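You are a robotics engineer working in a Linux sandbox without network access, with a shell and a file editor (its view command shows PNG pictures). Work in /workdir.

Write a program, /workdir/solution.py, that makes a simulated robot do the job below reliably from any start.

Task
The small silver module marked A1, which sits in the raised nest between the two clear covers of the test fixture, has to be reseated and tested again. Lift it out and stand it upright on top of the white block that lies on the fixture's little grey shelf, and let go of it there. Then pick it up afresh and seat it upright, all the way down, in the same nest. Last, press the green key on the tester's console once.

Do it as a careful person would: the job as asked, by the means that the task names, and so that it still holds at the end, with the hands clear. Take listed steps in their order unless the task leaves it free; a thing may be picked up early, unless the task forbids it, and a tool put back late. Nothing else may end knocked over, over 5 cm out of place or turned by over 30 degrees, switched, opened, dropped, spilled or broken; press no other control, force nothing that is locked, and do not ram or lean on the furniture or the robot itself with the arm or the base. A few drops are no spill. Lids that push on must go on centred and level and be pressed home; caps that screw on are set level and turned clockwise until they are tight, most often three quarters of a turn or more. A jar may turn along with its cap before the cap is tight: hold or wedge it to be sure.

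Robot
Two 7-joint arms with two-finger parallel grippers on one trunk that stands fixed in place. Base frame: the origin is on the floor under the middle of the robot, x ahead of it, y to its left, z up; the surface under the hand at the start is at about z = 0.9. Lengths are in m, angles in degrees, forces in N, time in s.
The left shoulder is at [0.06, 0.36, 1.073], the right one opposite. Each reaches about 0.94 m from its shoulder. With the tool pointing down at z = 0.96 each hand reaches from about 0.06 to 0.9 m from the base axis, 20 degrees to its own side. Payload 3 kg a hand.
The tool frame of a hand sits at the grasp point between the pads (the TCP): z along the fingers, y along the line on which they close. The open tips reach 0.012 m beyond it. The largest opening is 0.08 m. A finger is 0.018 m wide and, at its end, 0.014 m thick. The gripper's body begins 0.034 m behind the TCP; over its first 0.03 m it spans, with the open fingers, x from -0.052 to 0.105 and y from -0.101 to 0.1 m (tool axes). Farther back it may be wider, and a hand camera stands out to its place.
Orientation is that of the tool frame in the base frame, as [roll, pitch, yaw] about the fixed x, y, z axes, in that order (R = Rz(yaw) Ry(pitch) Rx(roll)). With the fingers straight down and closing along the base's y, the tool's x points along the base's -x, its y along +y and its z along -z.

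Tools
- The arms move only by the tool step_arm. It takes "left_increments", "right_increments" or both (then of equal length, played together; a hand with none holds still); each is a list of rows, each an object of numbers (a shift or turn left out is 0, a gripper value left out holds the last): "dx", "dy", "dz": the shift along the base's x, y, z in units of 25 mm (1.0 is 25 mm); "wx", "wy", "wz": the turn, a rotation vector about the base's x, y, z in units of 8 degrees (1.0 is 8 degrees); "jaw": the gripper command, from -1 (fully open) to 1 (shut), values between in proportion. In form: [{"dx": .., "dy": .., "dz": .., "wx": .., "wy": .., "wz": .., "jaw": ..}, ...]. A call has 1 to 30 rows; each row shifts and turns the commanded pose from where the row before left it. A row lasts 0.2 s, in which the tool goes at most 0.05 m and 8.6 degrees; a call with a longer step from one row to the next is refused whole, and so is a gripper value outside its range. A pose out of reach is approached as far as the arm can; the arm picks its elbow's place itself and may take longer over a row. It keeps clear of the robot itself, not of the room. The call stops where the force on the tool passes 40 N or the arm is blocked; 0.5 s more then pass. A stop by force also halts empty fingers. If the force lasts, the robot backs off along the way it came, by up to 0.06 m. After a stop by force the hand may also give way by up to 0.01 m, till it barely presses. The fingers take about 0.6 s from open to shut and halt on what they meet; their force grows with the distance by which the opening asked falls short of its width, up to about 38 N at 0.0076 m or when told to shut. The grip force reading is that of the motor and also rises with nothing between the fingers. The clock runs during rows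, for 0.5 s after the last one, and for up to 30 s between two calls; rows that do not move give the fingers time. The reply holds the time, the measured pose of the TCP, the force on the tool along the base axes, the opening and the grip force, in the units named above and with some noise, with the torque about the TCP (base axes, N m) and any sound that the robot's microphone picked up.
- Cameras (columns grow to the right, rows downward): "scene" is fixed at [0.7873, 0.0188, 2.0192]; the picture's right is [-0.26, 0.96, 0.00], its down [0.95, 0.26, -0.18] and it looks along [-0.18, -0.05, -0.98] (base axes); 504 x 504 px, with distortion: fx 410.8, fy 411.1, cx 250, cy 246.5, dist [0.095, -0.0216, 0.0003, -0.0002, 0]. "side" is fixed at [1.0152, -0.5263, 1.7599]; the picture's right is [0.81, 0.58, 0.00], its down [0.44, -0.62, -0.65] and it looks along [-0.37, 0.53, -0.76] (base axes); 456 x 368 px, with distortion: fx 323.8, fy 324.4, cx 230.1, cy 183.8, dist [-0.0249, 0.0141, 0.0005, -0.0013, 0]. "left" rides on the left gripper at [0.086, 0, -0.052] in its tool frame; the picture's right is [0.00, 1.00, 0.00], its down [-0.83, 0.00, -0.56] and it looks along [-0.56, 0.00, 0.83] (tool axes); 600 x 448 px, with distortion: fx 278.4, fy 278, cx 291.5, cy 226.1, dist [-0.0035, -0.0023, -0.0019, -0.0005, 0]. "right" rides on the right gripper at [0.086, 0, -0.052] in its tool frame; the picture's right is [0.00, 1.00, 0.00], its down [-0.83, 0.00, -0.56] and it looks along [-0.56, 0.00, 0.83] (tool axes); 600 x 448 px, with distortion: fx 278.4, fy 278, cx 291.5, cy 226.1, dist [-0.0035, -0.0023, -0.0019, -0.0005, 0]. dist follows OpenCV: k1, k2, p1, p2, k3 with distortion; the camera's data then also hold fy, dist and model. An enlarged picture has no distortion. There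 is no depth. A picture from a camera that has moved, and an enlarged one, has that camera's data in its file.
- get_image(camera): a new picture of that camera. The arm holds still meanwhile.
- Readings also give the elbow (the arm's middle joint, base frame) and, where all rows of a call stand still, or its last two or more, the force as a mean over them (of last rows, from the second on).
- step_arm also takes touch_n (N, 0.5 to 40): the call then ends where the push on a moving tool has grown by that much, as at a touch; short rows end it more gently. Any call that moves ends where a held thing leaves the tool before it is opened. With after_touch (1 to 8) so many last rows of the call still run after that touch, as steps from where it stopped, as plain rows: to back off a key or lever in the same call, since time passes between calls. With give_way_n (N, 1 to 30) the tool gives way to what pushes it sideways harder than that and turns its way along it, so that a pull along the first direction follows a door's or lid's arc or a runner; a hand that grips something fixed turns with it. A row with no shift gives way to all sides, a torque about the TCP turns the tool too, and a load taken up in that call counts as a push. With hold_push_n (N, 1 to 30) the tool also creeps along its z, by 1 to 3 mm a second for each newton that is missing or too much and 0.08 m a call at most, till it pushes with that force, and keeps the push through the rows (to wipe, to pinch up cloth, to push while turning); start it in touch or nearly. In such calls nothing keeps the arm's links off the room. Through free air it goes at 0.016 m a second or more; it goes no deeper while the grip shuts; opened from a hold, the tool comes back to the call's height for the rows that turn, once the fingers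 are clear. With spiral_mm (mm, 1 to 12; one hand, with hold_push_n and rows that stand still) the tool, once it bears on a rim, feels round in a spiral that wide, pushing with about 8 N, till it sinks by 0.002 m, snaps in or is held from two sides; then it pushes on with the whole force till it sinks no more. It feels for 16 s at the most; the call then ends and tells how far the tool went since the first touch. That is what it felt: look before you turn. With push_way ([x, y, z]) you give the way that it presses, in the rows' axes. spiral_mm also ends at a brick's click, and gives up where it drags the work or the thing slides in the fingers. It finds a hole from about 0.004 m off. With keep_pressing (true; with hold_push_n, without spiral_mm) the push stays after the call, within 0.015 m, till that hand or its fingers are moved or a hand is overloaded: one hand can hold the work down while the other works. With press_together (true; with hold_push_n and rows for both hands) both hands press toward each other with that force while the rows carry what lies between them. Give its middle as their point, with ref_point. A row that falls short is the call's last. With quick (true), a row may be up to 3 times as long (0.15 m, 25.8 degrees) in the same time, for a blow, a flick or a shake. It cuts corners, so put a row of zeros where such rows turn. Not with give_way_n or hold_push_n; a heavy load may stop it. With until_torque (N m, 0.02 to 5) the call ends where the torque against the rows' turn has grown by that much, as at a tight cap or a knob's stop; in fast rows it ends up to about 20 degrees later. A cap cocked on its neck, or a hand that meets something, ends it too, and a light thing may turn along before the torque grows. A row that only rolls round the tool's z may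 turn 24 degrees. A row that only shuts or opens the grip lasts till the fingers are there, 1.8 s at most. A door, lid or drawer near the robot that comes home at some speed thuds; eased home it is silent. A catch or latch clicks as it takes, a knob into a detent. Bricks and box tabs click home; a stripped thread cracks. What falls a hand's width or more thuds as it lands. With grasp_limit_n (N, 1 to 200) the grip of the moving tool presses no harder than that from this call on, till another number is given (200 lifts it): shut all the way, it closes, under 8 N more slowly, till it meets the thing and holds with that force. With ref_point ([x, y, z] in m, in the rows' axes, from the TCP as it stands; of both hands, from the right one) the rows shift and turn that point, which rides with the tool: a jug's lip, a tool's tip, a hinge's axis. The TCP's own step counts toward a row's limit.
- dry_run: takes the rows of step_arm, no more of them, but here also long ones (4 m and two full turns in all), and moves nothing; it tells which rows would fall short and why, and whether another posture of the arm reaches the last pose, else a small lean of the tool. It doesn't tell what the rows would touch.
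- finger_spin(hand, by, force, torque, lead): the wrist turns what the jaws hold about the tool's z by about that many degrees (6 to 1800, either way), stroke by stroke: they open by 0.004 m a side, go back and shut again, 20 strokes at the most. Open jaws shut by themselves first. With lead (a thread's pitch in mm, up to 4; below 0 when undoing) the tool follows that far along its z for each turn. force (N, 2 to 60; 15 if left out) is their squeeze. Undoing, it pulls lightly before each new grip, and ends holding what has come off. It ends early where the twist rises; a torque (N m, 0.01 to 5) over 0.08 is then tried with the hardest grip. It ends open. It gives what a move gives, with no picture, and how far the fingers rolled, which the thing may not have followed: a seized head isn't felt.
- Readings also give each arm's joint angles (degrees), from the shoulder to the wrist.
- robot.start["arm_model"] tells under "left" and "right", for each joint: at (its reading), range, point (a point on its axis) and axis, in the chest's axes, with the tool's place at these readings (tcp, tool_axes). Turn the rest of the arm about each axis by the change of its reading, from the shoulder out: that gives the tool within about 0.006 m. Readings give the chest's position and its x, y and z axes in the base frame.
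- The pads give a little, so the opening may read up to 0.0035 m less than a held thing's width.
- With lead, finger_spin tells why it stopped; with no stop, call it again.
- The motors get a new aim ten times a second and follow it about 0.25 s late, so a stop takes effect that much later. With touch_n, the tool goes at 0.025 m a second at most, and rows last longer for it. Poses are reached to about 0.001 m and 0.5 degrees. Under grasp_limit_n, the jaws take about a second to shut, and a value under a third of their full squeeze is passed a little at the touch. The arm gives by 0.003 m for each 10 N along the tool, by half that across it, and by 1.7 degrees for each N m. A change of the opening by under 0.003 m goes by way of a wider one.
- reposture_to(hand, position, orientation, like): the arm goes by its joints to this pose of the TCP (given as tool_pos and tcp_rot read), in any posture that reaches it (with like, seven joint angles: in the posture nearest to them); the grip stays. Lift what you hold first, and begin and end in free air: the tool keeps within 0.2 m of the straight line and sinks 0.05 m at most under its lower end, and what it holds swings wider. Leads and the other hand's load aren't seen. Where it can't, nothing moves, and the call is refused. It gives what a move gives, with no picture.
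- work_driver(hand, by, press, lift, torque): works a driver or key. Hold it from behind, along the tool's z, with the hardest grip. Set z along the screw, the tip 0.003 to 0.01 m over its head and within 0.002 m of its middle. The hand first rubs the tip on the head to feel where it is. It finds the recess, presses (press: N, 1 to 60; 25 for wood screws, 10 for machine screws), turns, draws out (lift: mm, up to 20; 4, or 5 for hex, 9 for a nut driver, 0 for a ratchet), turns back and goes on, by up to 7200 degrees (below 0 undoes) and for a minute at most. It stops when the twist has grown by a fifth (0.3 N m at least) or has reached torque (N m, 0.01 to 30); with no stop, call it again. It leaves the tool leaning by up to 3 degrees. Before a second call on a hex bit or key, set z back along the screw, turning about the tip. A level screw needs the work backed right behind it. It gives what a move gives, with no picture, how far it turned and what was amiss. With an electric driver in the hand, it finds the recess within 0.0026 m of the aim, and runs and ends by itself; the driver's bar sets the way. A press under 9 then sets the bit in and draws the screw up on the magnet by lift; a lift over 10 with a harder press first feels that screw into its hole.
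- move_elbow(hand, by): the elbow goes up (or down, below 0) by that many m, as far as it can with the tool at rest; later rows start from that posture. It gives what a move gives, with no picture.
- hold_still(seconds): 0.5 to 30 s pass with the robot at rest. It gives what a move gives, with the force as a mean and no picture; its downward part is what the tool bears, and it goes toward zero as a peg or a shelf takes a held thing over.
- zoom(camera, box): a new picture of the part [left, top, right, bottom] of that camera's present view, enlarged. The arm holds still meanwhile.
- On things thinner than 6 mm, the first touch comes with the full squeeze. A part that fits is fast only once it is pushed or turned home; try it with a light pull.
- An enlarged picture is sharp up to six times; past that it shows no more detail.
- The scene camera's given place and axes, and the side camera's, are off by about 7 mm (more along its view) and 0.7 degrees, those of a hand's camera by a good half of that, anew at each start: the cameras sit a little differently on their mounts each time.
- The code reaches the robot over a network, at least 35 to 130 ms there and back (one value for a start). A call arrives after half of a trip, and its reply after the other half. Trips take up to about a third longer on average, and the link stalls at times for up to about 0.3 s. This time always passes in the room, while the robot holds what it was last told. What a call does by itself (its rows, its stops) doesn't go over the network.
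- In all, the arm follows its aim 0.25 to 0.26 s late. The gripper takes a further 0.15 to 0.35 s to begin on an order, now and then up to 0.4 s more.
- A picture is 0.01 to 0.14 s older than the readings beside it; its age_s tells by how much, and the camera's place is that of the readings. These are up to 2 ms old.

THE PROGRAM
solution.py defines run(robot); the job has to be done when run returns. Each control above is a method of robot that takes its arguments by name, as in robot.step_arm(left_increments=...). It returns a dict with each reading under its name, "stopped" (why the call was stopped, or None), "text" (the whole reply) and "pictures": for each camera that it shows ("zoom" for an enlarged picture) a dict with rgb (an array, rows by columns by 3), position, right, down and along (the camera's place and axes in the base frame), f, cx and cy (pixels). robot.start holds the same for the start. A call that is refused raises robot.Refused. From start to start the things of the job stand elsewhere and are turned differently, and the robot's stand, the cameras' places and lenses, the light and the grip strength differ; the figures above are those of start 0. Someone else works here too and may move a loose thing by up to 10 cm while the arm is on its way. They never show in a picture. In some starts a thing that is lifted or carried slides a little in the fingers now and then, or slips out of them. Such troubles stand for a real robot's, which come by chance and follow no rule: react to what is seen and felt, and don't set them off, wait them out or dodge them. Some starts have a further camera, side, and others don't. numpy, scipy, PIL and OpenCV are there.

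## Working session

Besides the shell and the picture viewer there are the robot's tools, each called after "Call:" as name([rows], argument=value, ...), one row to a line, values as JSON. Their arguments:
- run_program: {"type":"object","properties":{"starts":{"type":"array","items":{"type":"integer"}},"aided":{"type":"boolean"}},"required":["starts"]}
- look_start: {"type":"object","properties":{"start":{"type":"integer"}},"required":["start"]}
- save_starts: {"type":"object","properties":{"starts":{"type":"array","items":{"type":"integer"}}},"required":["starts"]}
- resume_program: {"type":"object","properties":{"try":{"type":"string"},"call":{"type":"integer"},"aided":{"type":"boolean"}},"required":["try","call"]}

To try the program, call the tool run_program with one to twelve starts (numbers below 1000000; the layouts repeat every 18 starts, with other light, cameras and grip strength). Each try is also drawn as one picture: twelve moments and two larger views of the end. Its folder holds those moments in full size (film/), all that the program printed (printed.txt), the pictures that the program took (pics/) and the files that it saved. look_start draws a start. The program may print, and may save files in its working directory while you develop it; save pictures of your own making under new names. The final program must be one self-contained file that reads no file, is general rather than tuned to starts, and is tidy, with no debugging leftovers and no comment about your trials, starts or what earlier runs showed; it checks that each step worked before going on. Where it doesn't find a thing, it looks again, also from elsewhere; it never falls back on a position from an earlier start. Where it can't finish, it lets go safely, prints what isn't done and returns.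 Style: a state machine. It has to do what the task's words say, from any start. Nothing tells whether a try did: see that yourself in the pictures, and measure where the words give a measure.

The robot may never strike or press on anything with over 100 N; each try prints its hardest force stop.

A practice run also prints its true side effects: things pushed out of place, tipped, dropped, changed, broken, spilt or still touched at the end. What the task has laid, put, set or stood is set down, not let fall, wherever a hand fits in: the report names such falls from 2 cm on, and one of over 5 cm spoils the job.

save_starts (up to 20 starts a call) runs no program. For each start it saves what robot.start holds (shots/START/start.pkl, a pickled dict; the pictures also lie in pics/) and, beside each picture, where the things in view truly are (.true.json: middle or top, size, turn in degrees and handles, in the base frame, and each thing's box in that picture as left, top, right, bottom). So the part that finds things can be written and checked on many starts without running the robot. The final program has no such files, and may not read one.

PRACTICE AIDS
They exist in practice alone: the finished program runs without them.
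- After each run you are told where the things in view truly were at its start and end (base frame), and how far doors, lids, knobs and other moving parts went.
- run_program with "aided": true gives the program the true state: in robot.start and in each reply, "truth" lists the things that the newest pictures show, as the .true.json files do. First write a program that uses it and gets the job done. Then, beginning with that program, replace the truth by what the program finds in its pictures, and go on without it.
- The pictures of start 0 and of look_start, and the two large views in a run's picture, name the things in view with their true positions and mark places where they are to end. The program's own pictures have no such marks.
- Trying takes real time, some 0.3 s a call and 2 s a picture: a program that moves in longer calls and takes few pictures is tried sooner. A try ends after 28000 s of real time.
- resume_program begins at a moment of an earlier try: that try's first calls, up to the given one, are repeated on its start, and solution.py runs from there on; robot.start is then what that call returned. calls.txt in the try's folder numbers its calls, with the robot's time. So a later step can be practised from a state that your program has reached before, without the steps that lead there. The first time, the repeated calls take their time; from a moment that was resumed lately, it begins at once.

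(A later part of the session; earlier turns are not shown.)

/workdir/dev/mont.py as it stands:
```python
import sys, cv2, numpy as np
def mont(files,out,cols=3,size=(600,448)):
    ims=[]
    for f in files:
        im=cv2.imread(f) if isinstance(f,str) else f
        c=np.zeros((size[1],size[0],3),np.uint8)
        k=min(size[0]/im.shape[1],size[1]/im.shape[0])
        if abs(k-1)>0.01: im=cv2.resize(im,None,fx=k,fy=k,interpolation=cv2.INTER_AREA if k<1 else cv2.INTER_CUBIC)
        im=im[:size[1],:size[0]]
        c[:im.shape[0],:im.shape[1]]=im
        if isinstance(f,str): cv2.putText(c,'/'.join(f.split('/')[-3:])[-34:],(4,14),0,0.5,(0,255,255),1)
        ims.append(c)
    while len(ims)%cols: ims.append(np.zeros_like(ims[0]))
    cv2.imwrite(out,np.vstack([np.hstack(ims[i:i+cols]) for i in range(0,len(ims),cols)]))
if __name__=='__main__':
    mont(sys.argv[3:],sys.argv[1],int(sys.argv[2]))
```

Call:
run_program(starts=[1,2,3,4,7,8,11,17,23,24], aided=true)

```text
start 1: the program ran to its end; ended at 89 s after 58 calls; force stops 0; side effects: module was dropped, not set down; small silver module was let fall 9 cm into its place; picture: runs/007_start1/film.png
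truly, at the start (base frame, m): small silver module middle [0.848, -0.329, 0.96], turned 90.0 degrees; white setting block middle [0.649, -0.179, 0.964], turned 90.0 degrees; green test key middle [0.792, 0.315, 0.963], slid to -0.0 (shut 0.0, open 0.004); small silver module middle [0.605, 0.362, 0.918], turned 93.0 degrees; small silver module middle [0.605, 0.307, 0.918], turned 91.0 degrees; small silver module middle [0.665, 0.307, 0.918], turned 92.0 degrees; small silver module middle [0.605, 0.252, 0.918], turned 89.0 degrees; blue program key middle [0.792, 0.263, 0.963], slid to -0.0 (shut 0.0, open 0.004); small silver module middle [0.665, 0.252, 0.918], turned 90.0 degrees; black module tray middle [0.635, 0.279, 0.906], turned 90.0 degrees; small silver module middle [0.605, 0.197, 0.918], turned 87.0 degrees; green circuit board middle [0.606, 0.46, 0.91], turned 93.0 degrees; yellow insulation key middle [0.792, 0.211, 0.963], slid to -0.0 (shut 0.0, open 0.004); small silver module middle [0.665, 0.197, 0.918], turned 88.0 degrees; main switch middle [0.858, 0.308, 0.965], turned to 90.0 degrees (shut 0.0, open 90.0); white reset key middle [0.792, 0.159, 0.963], slid to -0.0 (shut 0.0, open 0.004)
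truly, at the end (base frame, m): small silver module middle [0.69, -0.177, 0.916], turned -17.0 degrees; white setting block middle [0.649, -0.179, 0.964], turned 90.0 degrees; green test key middle [0.792, 0.315, 0.963], slid to -0.0 (shut 0.0, open 0.004); blue program key middle [0.792, 0.263, 0.963], slid to -0.0 (shut 0.0, open 0.004); main switch middle [0.858, 0.308, 0.965], turned to 90.0 degrees (shut 0.0, open 90.0); test voltage dial middle [0.858, 0.236, 0.965], turned to 45.0 degrees (shut 0.0, open 90.0); yellow insulation key middle [0.792, 0.211, 0.963], slid to -0.0 (shut 0.0, open 0.004); white reset key middle [0.792, 0.159, 0.963], slid to -0.0 (shut 0.0, open 0.004); tester console cord middle [0.851, 0.414, 0.909]; small silver module middle [0.665, 0.307, 0.918], turned 92.0 degrees; firmware dial middle [0.858, 0.164, 0.965], turned to 0.0 degrees (shut 0.0, open 90.0); small silver module middle [0.665, 0.252, 0.918], turned 90.0 degrees; tester console plug middle [0.912, 0.45, 0.97], turned -90.0 degrees; black module tray middle [0.635, 0.279, 0.906], turned 90.0 degrees; small silver module middle [0.665, 0.197, 0.918], turned 88.0 degrees; small silver module middle [0.605, 0.307, 0.918], turned 91.0 degrees
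truly, parts that move: green test key slides from 0 (shut) to 4 (open) mm: -0 at the start, -0 to 2.9 on the way, -0 at the end; blue program key slides from 0 (shut) to 4 (open) mm: -0 at the start, -0 to -0 on the way, -0 at the end; yellow insulation key slides from 0 (shut) to 4 (open) mm: -0 at the start, -0 to -0 on the way, -0 at the end; main switch turns from 0 (shut) to 90 (open) degrees: 90 at the start, 90 to 90 on the way, 90 at the end; white reset key slides from 0 (shut) to 4 (open) mm: -0 at the start, -0 to -0 on the way, -0 at the end; programming cover turns from 0 (shut) to 100 (open) degrees: -0 at the start, -0 to -0 on the way, -0 at the end; insulation test cover turns from 0 (shut) to 100 (open) degrees: -0 at the start, -0 to -0 on the way, -0 at the end; test probe slides from 0 (shut) to 12 (open) mm: -0 at the start, -0 to -0 on the way, -0 at the end

start 2: the program ran to its end; ended at 81 s after 58 calls; force stops 0; side effects: none; picture: runs/007_start2/film.png
truly, at the start (base frame, m): small silver module middle [0.848, -0.329, 0.96], turned 90.0 degrees; white setting block middle [0.649, -0.18, 0.964], turned 90.0 degrees; green test key middle [0.792, 0.315, 0.963], slid to -0.0 (shut 0.0, open 0.004); small silver module middle [0.605, 0.304, 0.918], turned 89.0 degrees; small silver module middle [0.605, 0.249, 0.918], turned 87.0 degrees; small silver module middle [0.605, 0.359, 0.918], turned 91.0 degrees; small silver module middle [0.665, 0.305, 0.918], turned 90.0 degrees; small silver module middle [0.665, 0.249, 0.918], turned 88.0 degrees; black module tray middle [0.635, 0.332, 0.906], turned 90.0 degrees; small silver module middle [0.665, 0.36, 0.918], turned 92.0 degrees; small silver module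 middle [0.605, 0.415, 0.918], turned 93.0 degrees; blue program key middle [0.792, 0.263, 0.963], slid to -0.0 (shut 0.0, open 0.004); yellow insulation key middle [0.792, 0.211, 0.963], slid to -0.0 (shut 0.0, open 0.004); white reset key middle [0.792, 0.159, 0.963], slid to -0.0 (shut 0.0, open 0.004); green circuit board middle [0.606, 0.513, 0.91], turned 93.0 degrees; red emergency stop middle [0.797, 0.094, 0.986], slid to 0.0 (shut 0.0, open 0.008)
truly, at the end (base frame, m): small silver module middle [0.847, -0.33, 0.96], turned 90.0 degrees; white setting block middle [0.649, -0.18, 0.964], turned 90.0 degrees; green test key middle [0.792, 0.315, 0.963], slid to -0.0 (shut 0.0, open 0.004); blue program key middle [0.792, 0.263, 0.963], slid to -0.0 (shut 0.0, open 0.004); main switch middle [0.858, 0.308, 0.965], turned to 90.0 degrees (shut 0.0, open 90.0); test voltage dial middle [0.858, 0.236, 0.965], turned to 45.0 degrees (shut 0.0, open 90.0); yellow insulation key middle [0.792, 0.211, 0.963], slid to -0.0 (shut 0.0, open 0.004); white reset key middle [0.792, 0.159, 0.963], slid to -0.0 (shut 0.0, open 0.004); tester console cord middle [0.851, 0.414, 0.909]; small silver module middle [0.665, 0.305, 0.918], turned 90.0 degrees; firmware dial middle [0.858, 0.164, 0.965], turned to 0.0 degrees (shut 0.0, open 90.0); small silver module middle [0.665, 0.249, 0.918], turned 88.0 degrees; tester console plug middle [0.912, 0.45, 0.97], turned -90.0 degrees; black module tray middle [0.635, 0.332, 0.906], turned 90.0 degrees; small silver module middle [0.605, 0.304, 0.918], turned 89.0 degrees; small silver module middle [0.605, 0.359, 0.918], turned 91.0 degrees
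truly, parts that move: green test key slides from 0 (shut) to 4 (open) mm: -0 at the start, -0 to 2.9 on the way, -0 at the end; blue program key slides from 0 (shut) to 4 (open) mm: -0 at the start, -0 to -0 on the way, -0 at the end; yellow insulation key slides from 0 (shut) to 4 (open) mm: -0 at the start, -0 to -0 on the way, -0 at the end; white reset key slides from 0 (shut) to 4 (open) mm: -0 at the start, -0 to -0 on the way, -0 at the end; red emergency stop slides from 0 (shut) to 8 (open) mm: 0 at the start, 0 to 0 on the way, 0 at the end; insulation test cover turns from 0 (shut) to 100 (open) degrees: -0 at the start, -0 to -0 on the way, -0 at the end; programming cover turns from 0 (shut) to 100 (open) degrees: -0 at the start, -0 to -0 on the way, -0 at the end; test probe slides from 0 (shut) to 12 (open) mm: -0 at the start, -0 to -0 on the way, -0 at the end

start 3: the program ran to its end; ended at 87 s after 58 calls; force stops 0; side effects: none; picture: runs/007_start3/film.png
truly, at the start (base frame, m): small silver module middle [0.848, -0.329, 0.96], turned 90.0 degrees; white setting block middle [0.649, -0.18, 0.964], turned 90.0 degrees; green test key middle [0.792, 0.315, 0.963], slid to -0.0 (shut 0.0, open 0.004); small silver module middle [0.648, 0.272, 0.918], turned 89.0 degrees; small silver module middle [0.648, 0.327, 0.918], turned 91.0 degrees; right clamp lever middle [0.765, -0.08, 0.957], turned to -0.0 degrees (shut 0.0, open 59.0); small silver module middle [0.648, 0.217, 0.918], turned 87.0 degrees; insulation test cover middle [0.835, -0.227, 0.932], turned to -0.0 degrees (shut 0.0, open 100.0); small silver module middle [0.648, 0.382, 0.918], turned 93.0 degrees; green earth wire middle [0.882,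 -0.366, 0.958]; black module tray middle [0.678, 0.3, 0.906], turned 90.0 degrees; right clamp bar middle [0.765, -0.104, 0.917], turned to -1.0 degrees (shut -3.0, open 90.0); small silver module middle [0.708, 0.272, 0.918], turned 90.0 degrees; small silver module middle [0.708, 0.327, 0.918], turned 92.0 degrees; programming cover middle [0.837, -0.432, 0.933], turned to -0.0 degrees (shut 0.0, open 100.0); small silver module middle [0.708, 0.217, 0.918], turned 88.0 degrees
truly, at the end (base frame, m): small silver module middle [0.847, -0.329, 0.961], turned 90.0 degrees; white setting block middle [0.649, -0.18, 0.964], turned 90.0 degrees; green test key middle [0.792, 0.315, 0.963], slid to -0.0 (shut 0.0, open 0.004); blue program key middle [0.792, 0.263, 0.963], slid to -0.0 (shut 0.0, open 0.004); main switch middle [0.858, 0.308, 0.965], turned to 90.0 degrees (shut 0.0, open 90.0); test voltage dial middle [0.858, 0.236, 0.965], turned to 45.0 degrees (shut 0.0, open 90.0); yellow insulation key middle [0.792, 0.211, 0.963], slid to -0.0 (shut 0.0, open 0.004); small silver module middle [0.708, 0.327, 0.918], turned 92.0 degrees; small silver module middle [0.708, 0.272, 0.918], turned 90.0 degrees; tester console cord middle [0.851, 0.414, 0.909]; white reset key middle [0.792, 0.159, 0.963], slid to -0.0 (shut 0.0, open 0.004); black module tray middle [0.678, 0.3, 0.906], turned 90.0 degrees; small silver module middle [0.708, 0.217, 0.918], turned 88.0 degrees; firmware dial middle [0.858, 0.164, 0.965], turned to 0.0 degrees (shut 0.0, open 90.0); tester console plug middle [0.912, 0.45, 0.97], turned -90.0 degrees; small silver module middle [0.648, 0.327, 0.918], turned 91.0 degrees
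truly, parts that move: green test key slides from 0 (shut) to 4 (open) mm: -0 at the start, -0 to 2.9 on the way, -0 at the end; right clamp lever turns from 0 (shut) to 59 (open) degrees: -0 at the start, -0 to -0 on the way, -0 at the end; insulation test cover turns from 0 (shut) to 100 (open) degrees: -0 at the start, -0 to -0 on the way, -0 at the end; right clamp bar turns from -3 (shut) to 90 (open) degrees: -1 at the start, -1 to -1 on the way, -1 at the end; programming cover turns from 0 (shut) to 100 (open) degrees: -0 at the start, -0 to -0 on the way, -0 at the end; test probe slides from 0 (shut) to 12 (open) mm: -0 at the start, -0 to -0 on the way, -0 at the end; left clamp lever turns from 0 (shut) to 59 (open) degrees: -0 at the start, -0 to -0 on the way, -0 at the end; left clamp bar turns from -3 (shut) to 90 (open) degrees: -1.7 at the start, -1.7 to -1.7 on the way, -1.7 at the end

start 4: the program ran to its end; ended at 96 s after 57 calls; force stops 0; side effects: none; picture: runs/007_start4/film.png
truly, at the start (base frame, m): small silver module middle [0.848, -0.329, 0.96], turned 90.0 degrees; white setting block middle [0.649, -0.179, 0.964], turned 90.0 degrees; green test key middle [0.792, 0.315, 0.963], slid to -0.0 (shut 0.0, open 0.004); small silver module middle [0.605, 0.243, 0.918], turned 87.0 degrees; small silver module middle [0.605, 0.298, 0.918], turned 89.0 degrees; right clamp lever middle [0.765, -0.08, 0.957], turned to -0.0 degrees (shut 0.0, open 59.0); small silver module middle [0.665, 0.243, 0.918], turned 88.0 degrees; small silver module middle [0.605, 0.353, 0.918], turned 91.0 degrees; small silver module middle [0.665, 0.298, 0.918], turned 90.0 degrees; black module tray middle [0.635, 0.325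, 0.906], turned 90.0 degrees; yellow insulation key middle [0.792, 0.211, 0.963], slid to -0.0 (shut 0.0, open 0.004); small silver module middle [0.665, 0.353, 0.918], turned 92.0 degrees; right clamp bar middle [0.765, -0.104, 0.917], turned to -1.0 degrees (shut -3.0, open 90.0); red emergency stop middle [0.797, 0.094, 0.986], slid to 0.0 (shut 0.0, open 0.008); white reset key middle [0.792, 0.159, 0.963], slid to -0.0 (shut 0.0, open 0.004); insulation test cover middle [0.835, -0.226, 0.932], turned to -0.0 degrees (shut 0.0, open 100.0)
truly, at the end (base frame, m): small silver module middle [0.847, -0.328, 0.96], turned 90.0 degrees; white setting block middle [0.649, -0.179, 0.964], turned 90.0 degrees; green test key middle [0.792, 0.315, 0.963], slid to -0.0 (shut 0.0, open 0.004); blue program key middle [0.792, 0.263, 0.963], slid to -0.0 (shut 0.0, open 0.004); main switch middle [0.858, 0.308, 0.965], turned to 90.0 degrees (shut 0.0, open 90.0); test voltage dial middle [0.858, 0.236, 0.965], turned to 45.0 degrees (shut 0.0, open 90.0); yellow insulation key middle [0.792, 0.211, 0.963], slid to -0.0 (shut 0.0, open 0.004); white reset key middle [0.792, 0.159, 0.963], slid to -0.0 (shut 0.0, open 0.004); tester console cord middle [0.851, 0.414, 0.909]; small silver module middle [0.665, 0.298, 0.918], turned 90.0 degrees; firmware dial middle [0.858, 0.164, 0.965], turned to 0.0 degrees (shut 0.0, open 90.0); small silver module middle [0.665, 0.353, 0.918], turned 92.0 degrees; tester console plug middle [0.912, 0.45, 0.97], turned -90.0 degrees; small silver module middle [0.665, 0.243, 0.918], turned 88.0 degrees; black module tray middle [0.635, 0.325, 0.906], turned 90.0 degrees; small silver module middle [0.605, 0.298, 0.918], turned 89.0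 degrees
truly, parts that move: green test key slides from 0 (shut) to 4 (open) mm: -0 at the start, -0 to 2.9 on the way, -0 at the end; right clamp lever turns from 0 (shut) to 59 (open) degrees: -0 at the start, -0 to -0 on the way, -0 at the end; yellow insulation key slides from 0 (shut) to 4 (open) mm: -0 at the start, -0 to -0 on the way, -0 at the end; right clamp bar turns from -3 (shut) to 90 (open) degrees: -1 at the start, -1 to -1 on the way, -1 at the end; red emergency stop slides from 0 (shut) to 8 (open) mm: 0 at the start, 0 to 0 on the way, 0 at the end; white reset key slides from 0 (shut) to 4 (open) mm: -0 at the start, -0 to -0 on the way, -0 at the end; insulation test cover turns from 0 (shut) to 100 (open) degrees: -0 at the start, -0 to -0 on the way, -0 at the end; programming cover turns from 0 (shut) to 100 (open) degrees: -0 at the start, -0 to -0 on the way, -0 at the end

start 7: the program ran to its end; ended at 87 s after 57 calls; force stops 0; side effects: none; picture: runs/007_start7/film.png
truly, at the start (base frame, m): small silver module middle [0.848, -0.329, 0.96], turned 90.0 degrees; white setting block middle [0.65, -0.193, 0.964], turned 77.0 degrees; green test key middle [0.792, 0.315, 0.963], slid to -0.0 (shut 0.0, open 0.004); small silver module middle [0.605, 0.353, 0.918], turned 93.0 degrees; small silver module middle [0.605, 0.298, 0.918], turned 91.0 degrees; small silver module middle [0.605, 0.243, 0.918], turned 89.0 degrees; small silver module middle [0.665, 0.298, 0.918], turned 92.0 degrees; small silver module middle [0.665, 0.243, 0.918], turned 90.0 degrees; black module tray middle [0.635, 0.271, 0.906], turned 90.0 degrees; small silver module middle [0.605, 0.188, 0.918], turned 87.0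 degrees; blue program key middle [0.792, 0.263, 0.963], slid to -0.0 (shut 0.0, open 0.004); green circuit board middle [0.606, 0.452, 0.91], turned 93.0 degrees; small silver module middle [0.665, 0.188, 0.918], turned 88.0 degrees; yellow insulation key middle [0.792, 0.211, 0.963], slid to -0.0 (shut 0.0, open 0.004); right clamp lever middle [0.765, -0.08, 0.957], turned to -0.0 degrees (shut 0.0, open 59.0); green circuit board middle [0.606, 0.526, 0.91], turned 94.0 degrees
truly, at the end (base frame, m): small silver module middle [0.847, -0.328, 0.961], turned 90.0 degrees; white setting block middle [0.65, -0.193, 0.964], turned 77.0 degrees; green test key middle [0.792, 0.315, 0.963], slid to -0.0 (shut 0.0, open 0.004); blue program key middle [0.792, 0.263, 0.963], slid to -0.0 (shut 0.0, open 0.004); main switch middle [0.858, 0.308, 0.965], turned to 90.0 degrees (shut 0.0, open 90.0); test voltage dial middle [0.858, 0.236, 0.965], turned to 45.0 degrees (shut 0.0, open 90.0); yellow insulation key middle [0.792, 0.211, 0.963], slid to -0.0 (shut 0.0, open 0.004); white reset key middle [0.792, 0.159, 0.963], slid to -0.0 (shut 0.0, open 0.004); tester console cord middle [0.851, 0.414, 0.909]; small silver module middle [0.665, 0.298, 0.918], turned 92.0 degrees; firmware dial middle [0.858, 0.164, 0.965], turned to 0.0 degrees (shut 0.0, open 90.0); tester console plug middle [0.912, 0.45, 0.97], turned -90.0 degrees; small silver module middle [0.665, 0.243, 0.918], turned 90.0 degrees; black module tray middle [0.635, 0.271, 0.906], turned 90.0 degrees; small silver module middle [0.665, 0.188, 0.918], turned 88.0 degrees; small silver module middle [0.605, 0.298, 0.918], turned 91.0 degrees
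truly, parts that move: green test key slides from 0 (shut) to 4 (open) mm: -0 at the start, -0 to 3.1 on the way, -0 at the end; blue program key slides from 0 (shut) to 4 (open) mm: -0 at the start, -0 to -0 on the way, -0 at the end; yellow insulation key slides from 0 (shut) to 4 (open) mm: -0 at the start, -0 to -0 on the way, -0 at the end; right clamp lever turns from 0 (shut) to 59 (open) degrees: -0 at the start, -0 to -0 on the way, -0 at the end; programming cover turns from 0 (shut) to 100 (open) degrees: -0 at the start, -0 to -0 on the way, -0 at the end; insulation test cover turns from 0 (shut) to 100 (open) degrees: -0 at the start, -0 to -0 on the way, -0 at the end; test probe slides from 0 (shut) to 12 (open) mm: -0 at the start, -0 to -0 on the way, -0 at the end; left clamp lever turns from 0 (shut) to 59 (open) degrees: -0 at the start, -0 to -0 on the way, -0 at the end

start 8: the program ran to its end; ended at 87 s after 58 calls; force stops 0; side effects: module tipped; picture: runs/007_start8/film.png
truly, at the start (base frame, m): small silver module middle [0.848, -0.329, 0.96], turned 90.0 degrees; white setting block middle [0.649, -0.18, 0.964], turned 90.0 degrees; green test key middle [0.792, 0.315, 0.963], slid to -0.0 (shut 0.0, open 0.004); right clamp lever middle [0.765, -0.08, 0.957], turned to -0.0 degrees (shut 0.0, open 59.0); small silver module middle [0.654, 0.272, 0.918], turned 89.0 degrees; small silver module middle [0.654, 0.217, 0.918], turned 87.0 degrees; blue program key middle [0.792, 0.263, 0.963], slid to -0.0 (shut 0.0, open 0.004); small silver module middle [0.654, 0.327, 0.918], turned 91.0 degrees; yellow insulation key middle [0.792, 0.211, 0.963], slid to -0.0 (shut 0.0, open 0.004); right clamp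 bar middle [0.765, -0.104, 0.917], turned to -1.0 degrees (shut -3.0, open 90.0); small silver module middle [0.714, 0.272, 0.918], turned 90.0 degrees; white reset key middle [0.792, 0.159, 0.963], slid to -0.0 (shut 0.0, open 0.004); small silver module middle [0.714, 0.217, 0.918], turned 88.0 degrees; small silver module middle [0.654, 0.382, 0.918], turned 93.0 degrees; small silver module middle [0.714, 0.327, 0.918], turned 92.0 degrees; black module tray middle [0.684, 0.3, 0.906], turned 90.0 degrees
truly, at the end (base frame, m): small silver module middle [0.847, -0.335, 0.963], turned -90.0 degrees; white setting block middle [0.65, -0.185, 0.964], turned 90.0 degrees; green test key middle [0.792, 0.315, 0.963], slid to -0.0 (shut 0.0, open 0.004); blue program key middle [0.792, 0.263, 0.963], slid to -0.0 (shut 0.0, open 0.004); main switch middle [0.858, 0.308, 0.965], turned to 90.0 degrees (shut 0.0, open 90.0); test voltage dial middle [0.858, 0.236, 0.965], turned to 45.0 degrees (shut 0.0, open 90.0); yellow insulation key middle [0.792, 0.211, 0.963], slid to -0.0 (shut 0.0, open 0.004); small silver module middle [0.714, 0.327, 0.918], turned 92.0 degrees; small silver module middle [0.714, 0.272, 0.918], turned 90.0 degrees; tester console cord middle [0.851, 0.414, 0.909]; black module tray middle [0.684, 0.3, 0.906], turned 90.0 degrees; white reset key middle [0.792, 0.159, 0.963], slid to -0.0 (shut 0.0, open 0.004); small silver module middle [0.714, 0.217, 0.918], turned 88.0 degrees; firmware dial middle [0.858, 0.164, 0.965], turned to 0.0 degrees (shut 0.0, open 90.0); small silver module middle [0.654, 0.327, 0.918], turned 91.0 degrees; tester console plug middle [0.912, 0.45, 0.97], turned -90.0 degrees
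truly, parts that move: green test key slides from 0 (shut) to 4 (open) mm: -0 at the start, -0 to 2.8 on the way, -0 at the end; right clamp lever turns from 0 (shut) to 59 (open) degrees: -0 at the start, -0 to -0 on the way, -0 at the end; blue program key slides from 0 (shut) to 4 (open) mm: -0 at the start, -0 to -0 on the way, -0 at the end; yellow insulation key slides from 0 (shut) to 4 (open) mm: -0 at the start, -0 to -0 on the way, -0 at the end; right clamp bar turns from -3 (shut) to 90 (open) degrees: -1 at the start, -1 to -1 on the way, -1 at the end; white reset key slides from 0 (shut) to 4 (open) mm: -0 at the start, -0 to -0 on the way, -0 at the end; programming cover turns from 0 (shut) to 100 (open) degrees: -0 at the start, -0 to -0 on the way, -0 at the end; insulation test cover turns from 0 (shut) to 100 (open) degrees: -0 at the start, -0 to -0 on the way, -0 at the end

start 11: the program ran to its end; ended at 81 s after 58 calls; force stops 0; side effects: none; picture: runs/007_start11/film.png
truly, at the start (base frame, m): small silver module middle [0.898, -0.329, 0.96], turned 90.0 degrees; white setting block middle [0.699, -0.179, 0.964], turned 90.0 degrees; green test key middle [0.842, 0.315, 0.963], slid to -0.0 (shut 0.0, open 0.004); small silver module middle [0.655, 0.244, 0.918], turned 89.0 degrees; small silver module middle [0.655, 0.299, 0.918], turned 91.0 degrees; small silver module middle [0.655, 0.189, 0.918], turned 87.0 degrees; small silver module middle [0.655, 0.354, 0.918], turned 93.0 degrees; black module tray middle [0.685, 0.271, 0.906], turned 90.0 degrees; small silver module middle [0.715, 0.244, 0.918], turned 90.0 degrees; small silver module middle [0.715, 0.299, 0.918], turned 92.0 degrees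; small silver module middle [0.715, 0.189, 0.918], turned 88.0 degrees; right clamp lever middle [0.815, -0.08, 0.957], turned to -0.0 degrees (shut 0.0, open 59.0); green circuit board middle [0.656, 0.452, 0.91], turned 93.0 degrees
truly, at the end (base frame, m): small silver module middle [0.897, -0.33, 0.96], turned 90.0 degrees; white setting block middle [0.699, -0.179, 0.964], turned 90.0 degrees; green test key middle [0.842, 0.315, 0.963], slid to -0.0 (shut 0.0, open 0.004); blue program key middle [0.842, 0.263, 0.963], slid to -0.0 (shut 0.0, open 0.004); main switch middle [0.908, 0.308, 0.965], turned to 90.0 degrees (shut 0.0, open 90.0); test voltage dial middle [0.908, 0.236, 0.965], turned to 45.0 degrees (shut 0.0, open 90.0); yellow insulation key middle [0.842, 0.211, 0.963], slid to -0.0 (shut 0.0, open 0.004); white reset key middle [0.842, 0.159, 0.963], slid to -0.0 (shut 0.0, open 0.004); tester console cord middle [0.901, 0.414, 0.909]; small silver module middle [0.715, 0.299, 0.918], turned 92.0 degrees; firmware dial middle [0.908, 0.164, 0.965], turned to 0.0 degrees (shut 0.0, open 90.0); tester console plug middle [0.962, 0.45, 0.97], turned -90.0 degrees; small silver module middle [0.715, 0.244, 0.918], turned 90.0 degrees; black module tray middle [0.685, 0.271, 0.906], turned 90.0 degrees; small silver module middle [0.715, 0.189, 0.918], turned 88.0 degrees; small silver module middle [0.655, 0.299, 0.918], turned 91.0 degrees
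truly, parts that move: green test key slides from 0 (shut) to 4 (open) mm: -0 at the start, -0 to 2.8 on the way, -0 at the end; right clamp lever turns from 0 (shut) to 59 (open) degrees: -0 at the start, -0 to -0 on the way, -0 at the end; programming cover turns from 0 (shut) to 100 (open) degrees: -0 at the start, -0 to -0 on the way, -0 at the end; insulation test cover turns from 0 (shut) to 100 (open) degrees: -0 at the start, -0 to -0 on the way, -0 at the end; test probe slides from 0 (shut) to 12 (open) mm: -0 at the start, -0 to -0 on the way, -0 at the end; left clamp lever turns from 0 (shut) to 59 (open) degrees: -0 at the start, -0 to -0 on the way, -0 at the end; right clamp bar turns from -3 (shut) to 90 (open) degrees: -1 at the start, -1 to -1 on the way, -1 at the end; left clamp bar turns from -3 (shut) to 90 (open) degrees: -1.7 at the start, -1.7 to -1.7 on the way, -1.7 at the end

start 17: the program ran to its end; ended at 88 s after 58 calls; force stops 0; side effects: none; picture: runs/007_start17/film.png
truly, at the start (base frame, m): small silver module middle [0.848, -0.279, 0.96], turned 90.0 degrees; white setting block middle [0.645, -0.151, 0.964], turned 92.0 degrees; green test key middle [0.792, 0.365, 0.963], slid to -0.0 (shut 0.0, open 0.004); small silver module middle [0.655, 0.323, 0.918], turned 89.0 degrees; small silver module middle [0.655, 0.268, 0.918], turned 87.0 degrees; small silver module middle [0.655, 0.378, 0.918], turned 91.0 degrees; small silver module middle [0.655, 0.433, 0.918], turned 93.0 degrees; small silver module middle [0.715, 0.323, 0.918], turned 90.0 degrees; small silver module middle [0.715, 0.268, 0.918], turned 88.0 degrees; black module tray middle [0.685, 0.35, 0.906], turned 90.0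 degrees; blue program key middle [0.792, 0.313, 0.963], slid to -0.0 (shut 0.0, open 0.004); yellow insulation key middle [0.792, 0.261, 0.963], slid to -0.0 (shut 0.0, open 0.004); small silver module middle [0.715, 0.378, 0.918], turned 92.0 degrees; white reset key middle [0.792, 0.209, 0.963], slid to -0.0 (shut 0.0, open 0.004); red emergency stop middle [0.797, 0.144, 0.986], slid to 0.0 (shut 0.0, open 0.008); test voltage dial middle [0.858, 0.286, 0.965], turned to 45.0 degrees (shut 0.0, open 90.0)
truly, at the end (base frame, m): small silver module middle [0.847, -0.278, 0.96], turned 90.0 degrees; white setting block middle [0.645, -0.151, 0.964], turned 92.0 degrees; green test key middle [0.792, 0.365, 0.963], slid to -0.0 (shut 0.0, open 0.004); blue program key middle [0.792, 0.313, 0.963], slid to -0.0 (shut 0.0, open 0.004); main switch middle [0.858, 0.358, 0.965], turned to 90.0 degrees (shut 0.0, open 90.0); test voltage dial middle [0.858, 0.286, 0.965], turned to 45.0 degrees (shut 0.0, open 90.0); yellow insulation key middle [0.792, 0.261, 0.963], slid to -0.0 (shut 0.0, open 0.004); small silver module middle [0.715, 0.378, 0.918], turned 92.0 degrees; small silver module middle [0.715, 0.323, 0.918], turned 90.0 degrees; tester console cord middle [0.851, 0.464, 0.909]; black module tray middle [0.685, 0.35, 0.906], turned 90.0 degrees; white reset key middle [0.792, 0.209, 0.963], slid to -0.0 (shut 0.0, open 0.004); small silver module middle [0.715, 0.268, 0.918], turned 88.0 degrees; firmware dial middle [0.858, 0.214, 0.965], turned to 0.0 degrees (shut 0.0, open 90.0); small silver module middle [0.655, 0.378, 0.918], turned 91.0 degrees; tester console plug middle [0.912, 0.5, 0.97], turned -90.0 degrees
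truly, parts that move: green test key slides from 0 (shut) to 4 (open) mm: -0 at the start, -0 to 2.9 on the way, -0 at the end; blue program key slides from 0 (shut) to 4 (open) mm: -0 at the start, -0 to -0 on the way, -0 at the end; yellow insulation key slides from 0 (shut) to 4 (open) mm: -0 at the start, -0 to -0 on the way, -0 at the end; white reset key slides from 0 (shut) to 4 (open) mm: -0 at the start, -0 to -0 on the way, -0 at the end; red emergency stop slides from 0 (shut) to 8 (open) mm: 0 at the start, 0 to 0 on the way, 0 at the end; test voltage dial turns from 0 (shut) to 90 (open) degrees: 45 at the start, 45 to 45 on the way, 45 at the end; programming cover turns from 0 (shut) to 100 (open) degrees: -0 at the start, -0 to -0 on the way, -0 at the end; insulation test cover turns from 0 (shut) to 100 (open) degrees: -0 at the start, -0 to -0 on the way, -0 at the end

start 23: the program crashed; ended at 35 s after 26 calls; force stops 0; side effects: none; picture: runs/007_start23/film.png
truly, at the start (base frame, m): small silver module middle [0.898, -0.329, 0.96], turned 90.0 degrees; white setting block middle [0.698, -0.171, 0.964], turned 3.0 degrees; green test key middle [0.842, 0.315, 0.963], slid to -0.0 (shut 0.0, open 0.004); right clamp lever middle [0.815, -0.08, 0.957], turned to -0.0 degrees (shut 0.0, open 59.0); small silver module middle [0.681, 0.328, 0.918], turned 91.0 degrees; small silver module middle [0.681, 0.273, 0.918], turned 89.0 degrees; small silver module middle [0.681, 0.383, 0.918], turned 93.0 degrees; small silver module middle [0.681, 0.218, 0.918], turned 87.0 degrees; right clamp bar middle [0.815, -0.104, 0.917], turned to -1.0 degrees (shut -3.0, open 90.0); small silver module middle [0.741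, 0.328, 0.918], turned 92.0 degrees; black module tray middle [0.711, 0.3, 0.906], turned 90.0 degrees; small silver module middle [0.741, 0.273, 0.918], turned 90.0 degrees
truly, at the end (base frame, m): small silver module middle [0.897, -0.329, 0.96], turned 90.0 degrees; white setting block middle [0.698, -0.171, 0.964], turned 3.0 degrees; green test key middle [0.842, 0.315, 0.963], slid to -0.0 (shut 0.0, open 0.004); right clamp lever middle [0.815, -0.08, 0.957], turned to -0.0 degrees (shut 0.0, open 59.0); right clamp bar middle [0.815, -0.104, 0.917], turned to -1.0 degrees (shut -3.0, open 90.0); insulation test cover middle [0.885, -0.226, 0.932], turned to -0.0 degrees (shut 0.0, open 100.0); steel earthing plate middle [0.87, -0.115, 0.921], turned 90.0 degrees; long steel shim middle [0.958, -0.182, 0.903], turned 88.0 degrees; large flanged bush middle [0.967, -0.124, 0.913], turned 90.0 degrees; red emergency stop middle [0.847, 0.094, 0.986], slid to 0.0 (shut 0.0, open 0.008); green earth wire middle [0.932, -0.366, 0.958]; test probe middle [0.975, -0.329, 0.941], slid to -0.0 (shut 0.0, open 0.012); programming cover middle [0.887, -0.432, 0.933], turned to -0.0 degrees (shut 0.0, open 100.0); fuse carrier middle [0.928, 0.092, 0.97], turned 90.0 degrees; white reset key middle [0.842, 0.159, 0.963], slid to -0.0 (shut 0.0, open 0.004); small white cube middle [0.74, -0.528, 0.909], turned 94.0 degrees
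truly, parts that move: green test key slides from 0 (shut) to 4 (open) mm: -0 at the start, -0 to -0 on the way, -0 at the end; right clamp lever turns from 0 (shut) to 59 (open) degrees: -0 at the start, -0 to -0 on the way, -0 at the end; right clamp bar turns from -3 (shut) to 90 (open) degrees: -1 at the start, -1 to -1 on the way, -1 at the end; programming cover turns from 0 (shut) to 100 (open) degrees: -0 at the start, -0 to -0 on the way, -0 at the end; insulation test cover turns from 0 (shut) to 100 (open) degrees: -0 at the start, -0 to -0 on the way, -0 at the end; test probe slides from 0 (shut) to 12 (open) mm: -0 at the start, -0 to -0 on the way, -0 at the end; left clamp lever turns from 0 (shut) to 59 (open) degrees: -0 at the start, -0 to -0 on the way, -0 at the end; left clamp bar turns from -3 (shut) to 90 (open) degrees: -1.7 at the start, -1.7 to -1.7 on the way, -1.7 at the end
Traceback (most recent call last):
  File "solution.py", line 105, in run
    m=get(r,'small silver module',B); M2=np.array(m['centre'])-0.014*up
                                                  ~^^^^^^^^^^
TypeError: 'NoneType' object is not subscriptable

start 24: the program ran to its end; ended at 87 s after 58 calls; force stops 0; side effects: none; picture: runs/007_start24/film.png
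truly, at the start (base frame, m): small silver module middle [0.848, -0.329, 0.96], turned 90.0 degrees; white setting block middle [0.649, -0.18, 0.964], turned 90.0 degrees; green test key middle [0.792, 0.315, 0.963], slid to -0.0 (shut 0.0, open 0.004); right clamp lever middle [0.765, -0.08, 0.957], turned to -0.0 degrees (shut 0.0, open 59.0); right clamp bar middle [0.765, -0.104, 0.917], turned to -1.0 degrees (shut -3.0, open 90.0); insulation test cover middle [0.835, -0.227, 0.932], turned to -0.0 degrees (shut 0.0, open 100.0); steel earthing plate middle [0.82, -0.115, 0.921], turned 90.0 degrees; red emergency stop middle [0.797, 0.094, 0.986], slid to 0.0 (shut 0.0, open 0.008); small silver module middle [0.605, 0.243, 0.918], turned 87.0 degrees; green earth wire middle [0.882, -0.366, 0.958]; small silver module middle [0.605, 0.298, 0.918], turned 89.0 degrees; long steel shim middle [0.908, -0.182, 0.903], turned 88.0 degrees; large flanged bush middle [0.917, -0.125, 0.913], turned 90.0 degrees; small silver module middle [0.605, 0.353, 0.918], turned 91.0 degrees; small silver module middle [0.665, 0.243, 0.918], turned 88.0 degrees; test probe middle [0.924, -0.329, 0.941], slid to -0.0 (shut 0.0, open 0.012)
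truly, at the end (base frame, m): small silver module middle [0.847, -0.329, 0.96], turned 90.0 degrees; white setting block middle [0.649, -0.18, 0.964], turned 90.0 degrees; green test key middle [0.792, 0.315, 0.963], slid to -0.0 (shut 0.0, open 0.004); blue program key middle [0.792, 0.263, 0.963], slid to -0.0 (shut 0.0, open 0.004); main switch middle [0.858, 0.308, 0.965], turned to 90.0 degrees (shut 0.0, open 90.0); test voltage dial middle [0.858, 0.236, 0.965], turned to 45.0 degrees (shut 0.0, open 90.0); yellow insulation key middle [0.792, 0.211, 0.963], slid to -0.0 (shut 0.0, open 0.004); tester console cord middle [0.851, 0.414, 0.909]; white reset key middle [0.792, 0.159, 0.963], slid to -0.0 (shut 0.0, open 0.004); firmware dial middle [0.858, 0.164, 0.965], turned to 0.0 degrees (shut 0.0, open 90.0); tester console plug middle [0.912, 0.45, 0.97], turned -90.0 degrees; black module tray middle [0.635, 0.326, 0.906], turned 90.0 degrees; small silver module middle [0.605, 0.298, 0.918], turned 89.0 degrees; small silver module middle [0.605, 0.353, 0.918], turned 91.0 degrees; red emergency stop middle [0.797, 0.094, 0.986], slid to 0.0 (shut 0.0, open 0.008); small silver module middle [0.605, 0.243, 0.918], turned 87.0 degrees
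truly, parts that move: green test key slides from 0 (shut) to 4 (open) mm: -0 at the start, -0 to 2.9 on the way, -0 at the end; right clamp lever turns from 0 (shut) to 59 (open) degrees: -0 at the start, -0 to -0 on the way, -0 at the end; right clamp bar turns from -3 (shut) to 90 (open) degrees: -1 at the start, -1 to -1 on the way, -1 at the end; insulation test cover turns from 0 (shut) to 100 (open) degrees: -0 at the start, -0 to -0 on the way, -0 at the end; red emergency stop slides from 0 (shut) to 8 (open) mm: 0 at the start, 0 to 0 on the way, 0 at the end; test probe slides from 0 (shut) to 12 (open) mm: -0 at the start, -0 to -0 on the way, -0 at the end; programming cover turns from 0 (shut) to 100 (open) degrees: -0 at the start, -0 to -0 on the way, -0 at the end; left clamp lever turns from 0 (shut) to 59 (open) degrees: -0 at the start, -0 to -0 on the way, -0 at the end
```

```bash
cd /workdir; for s in 1 8 23; do echo == $s; sed -n '/^shut /,/^end\|^seated/p' runs/007_start$s/log.txt | grep -v "settle\|^block" | sed 's/  */ /g; s/ T \[[^]]*\]//; s/ \[[^]]*\]$//; s/err \[[^]]*\] \[[^]]*\]//; s/the commanded pose.*got//; s/"right joints allow[^"]*"//' | cut -c1-200 | head -24; done; python3 dev/mont.py pics/m1.png 3 runs/007_start8/v_{lift,overblock,stood}.png runs/007_start1/v_{lift,overblock,overnest}.png
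```

```text
== 1
shut module ([0.848, -0.329, 0.96], 90.0, 0) block ([0.649, -0.179, 0.964], 90.0) rel
move t 20.0 [ 0.8425 -0.3284 1.0135]  None F [-0.4, 0.3, -0.8] op 0.0243 30.7
lift module ([0.848, -0.328, 1.005], 90.0, 0) block None rel
move t 23.1 [ 0.613 -0.179 1.0455]  None F [-0.2, 0.0, -0.7] op 0.0243 31.1
move t 24.8 [ 0.643 -0.179 1.0075]  None F [-0.9, -0.3, -0.8] op 0.0243 30.9
overblock module ([0.649, -0.18, 0.997], 90.0, 3) block ([0.649, -0.179, 0.964], 90.0) rel
move t 27.1 [ 0.643 -0.179 0.9875]  stopped in row 8 (right hand): the force on the tool changed by as much as was asked;  F [-0.2, 0.2, 0.5] op 0.0243 31.4
t: 27.1 [, "stopped in row 8 (right hand): the force on the tool changed by as much as was asked; "]
still t 28.2 [ 0.6437 -0.1799 0.9989]  None F [0.7, -0.2, 0.7] op 0.0243 31.1
jaw t 30.2 [ 0.6437 -0.1799 0.9989]  None F [0.3, 0.0, 0.3] op 0.0452 0.1
move t 31.8 [ 0.6437 -0.1799 1.0489]  None F [0.4, 0.4, -0.7] op 0.0452 0.0
stood module ([0.651, -0.181, 0.987], 91.0, 0) block ([0.649, -0.179, 0.964], 90.0) rel
move t 33.2 [ 0.645 -0.181 1.0255]  None F [-0.1, 0.2, -0.1] op 0.0452 0.0
move t 36.2 [ 0.6455 -0.1819 0.9965]  None F [-0.4, 0.3, -0.1] op 0.0452 0.0
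jaw t 38.1 [ 0.6455 -0.1819 0.9965]  None F [0.3, 0.4, 0.6] op 0.0243 31.2
shut2 module ([0.651, -0.182, 0.987], 91.0, 0) block ([0.649, -0.179, 0.964], 90.0) rel
move t 39.9 [ 0.6455 -0.1819 1.0215]  None F [0.2, -0.2, -0.5] op 0.0243 31.1
move t 41.8 [ 0.842 -0.329 1.0185]  stopped in row 7 (right hand): the held thing left the tool; the commanded pose is now the measured one F [0.1, -0.7, -0.6] op 0.0 23.8
t: 41.8 [, 'stopped in row 7 (right hand): the held thing left the tool; the commanded pose is now the measured one']
overnest module ([0.69, -0.177, 0.916], -17.0, 0) block ([0.649, -0.179, 0.964], 90.0) rel
move t 46.9 [ 0.9197 -0.4225 1.0817]  None F [0.3, -0.2, 0.4] op 0.0 24.7
t: 46.9 ['right hand out of reach, approached as far as the arm can: row 21 (row 21: the arm is stretched; short by 0.006 m and 0.0 degrees)', ]
move t 51.7 [ 0.9383 -0.441 1.063 ]  None F [-0.4, 0.0, -0.2] op 0.0 25.1
t: 51.7 []
== 8
shut module ([0.848, -0.328, 0.96], 90.0, 0) block ([0.649, -0.18, 0.964], 90.0) rel
move t 19.6 [ 0.8433 -0.3278 1.0138]  None F [0.6, 0.2, -0.7] op 0.0243 36.7
lift module ([0.849, -0.327, 1.007], 90.0, 0) block None rel
move t 21.7 [ 0.613 -0.18 1.0455]  stopped in row 8 (right hand): the held thing left the tool; the commanded pose is now the measured one F [-0.4, 1.1, 1.3] op 0.0 25.1
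t: 21.7 [, 'stopped in row 8 (right hand): the held thing left the tool; the commanded pose is now the measured one']
move t 23.7 [ 0.643 -0.18 1.0075]  None F [0.3, 0.3, 1.0] op 0.0 25.9
overblock module ([0.802, -0.272, 0.959], 24.0, 90) block ([0.649, -0.18, 0.964], 90.0) rel
move t 26.5 [ 0.643 -0.18 0.9875]  None F [-0.1, -0.8, 2.6] op 0.0 24.5
still t 27.6 [ 0.643 -0.18 0.9875]  None F [0.7, -0.8, 1.5] op 0.0 25.8
jaw t 29.5 [ 0.643 -0.18 0.9875]  None F [-0.2, -0.1, 2.1] op 0.0444 0.0
move t 31.1 [ 0.643 -0.18 1.0375]  None F [0.3, 1.0, -0.3] op 0.0444 0.1
stood module ([0.802, -0.272, 0.959], 24.0, 90) block ([0.65, -0.185, 0.964], 90.0) rel
move t 34.2 [ 0.796 -0.272 0.9975]  None F [-0.6, -0.2, -0.4] op 0.0444 0.1
move t 37.1 [ 0.7963 -0.2694 0.9679]  None F [-2.5, -0.6, 17.5] op 0.0441 0.1
t: 37.1 []
jaw t 39.0 [ 0.7975 -0.2722 0.979 ]  None F [-8.1, -1.5, 17.7] op 0.0394 37.2
shut2 module ([0.801, -0.272, 0.959], 15.0, 91) block ([0.65, -0.185, 0.964], 90.0) rel
move t 40.7 [ 0.7975 -0.2722 1.004 ]  None F [-0.3, -0.1, 0.6] op 0.0392 36.6
t: 40.7 []
move t 43.6 [ 0.842 -0.329 1.0185]  None F [0.3, 0.4, -0.5] op 0.0392 37.3
overnest module ([0.847, -0.331, 1.0], -33.0, 101) block None rel
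move t 45.0 [ 0.8437 -0.3282 0.9992]  None F [-0.7, 0.0, 0.2] op 0.0392 36.7
move t 50.1 [ 0.8444 -0.3284 0.9744]  stopped in row 11 (right hand): the force on the tool changed by as much as was asked;  F [0.3, -0.9, -0.1] op 0.0392 37.1
t: 50.1 [, "stopped in row 11 (right hand): the force on the tool changed by as much as was asked; "]
== 23
shut module ([0.898, -0.329, 0.96], 90.0, 0) block None rel
move t 21.1 [ 0.8919 -0.3285 1.0134]  stopped in row 7 (right hand): the held thing left the tool; the commanded pose is now the measured one F [0.6, 0.4, -0.5] op 0.0001 22.0
t: 21.1 [, 'stopped in row 7 (right hand): the held thing left the tool; the commanded pose is now the measured one']
lift module ([0.897, -0.329, 0.96], 90.0, 0) block None rel
move t 24.4 [ 0.662 -0.171 1.0455]  None F [0.0, 0.2, -0.2] op 0.0001 22.5
move t 26.2 [ 0.692 -0.171 1.0075]  None F [-0.3, -0.4, -1.0] op 0.0001 22.3
overblock module None block ([0.698, -0.171, 0.964], 3.0) rel None
move t 29.2 [ 0.692 -0.171 0.9875]  None F [-0.5, -0.7, 0.2] op 0.0001 22.5
still t 30.4 [ 0.692 -0.171 0.9875]  None F [0.4, -0.3, 0.0] op 0.0001 21.8
jaw t 32.7 [ 0.692 -0.171 0.9875]  None F [-0.8, -0.1, 0.1] op 0.045 0.1
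move t 34.3 [ 0.692 -0.171 1.0375]  None F [0.6, -0.2, 0.5] op 0.045 0.0
stood module None block ([0.698, -0.171, 0.964], 3.0) rel None
```

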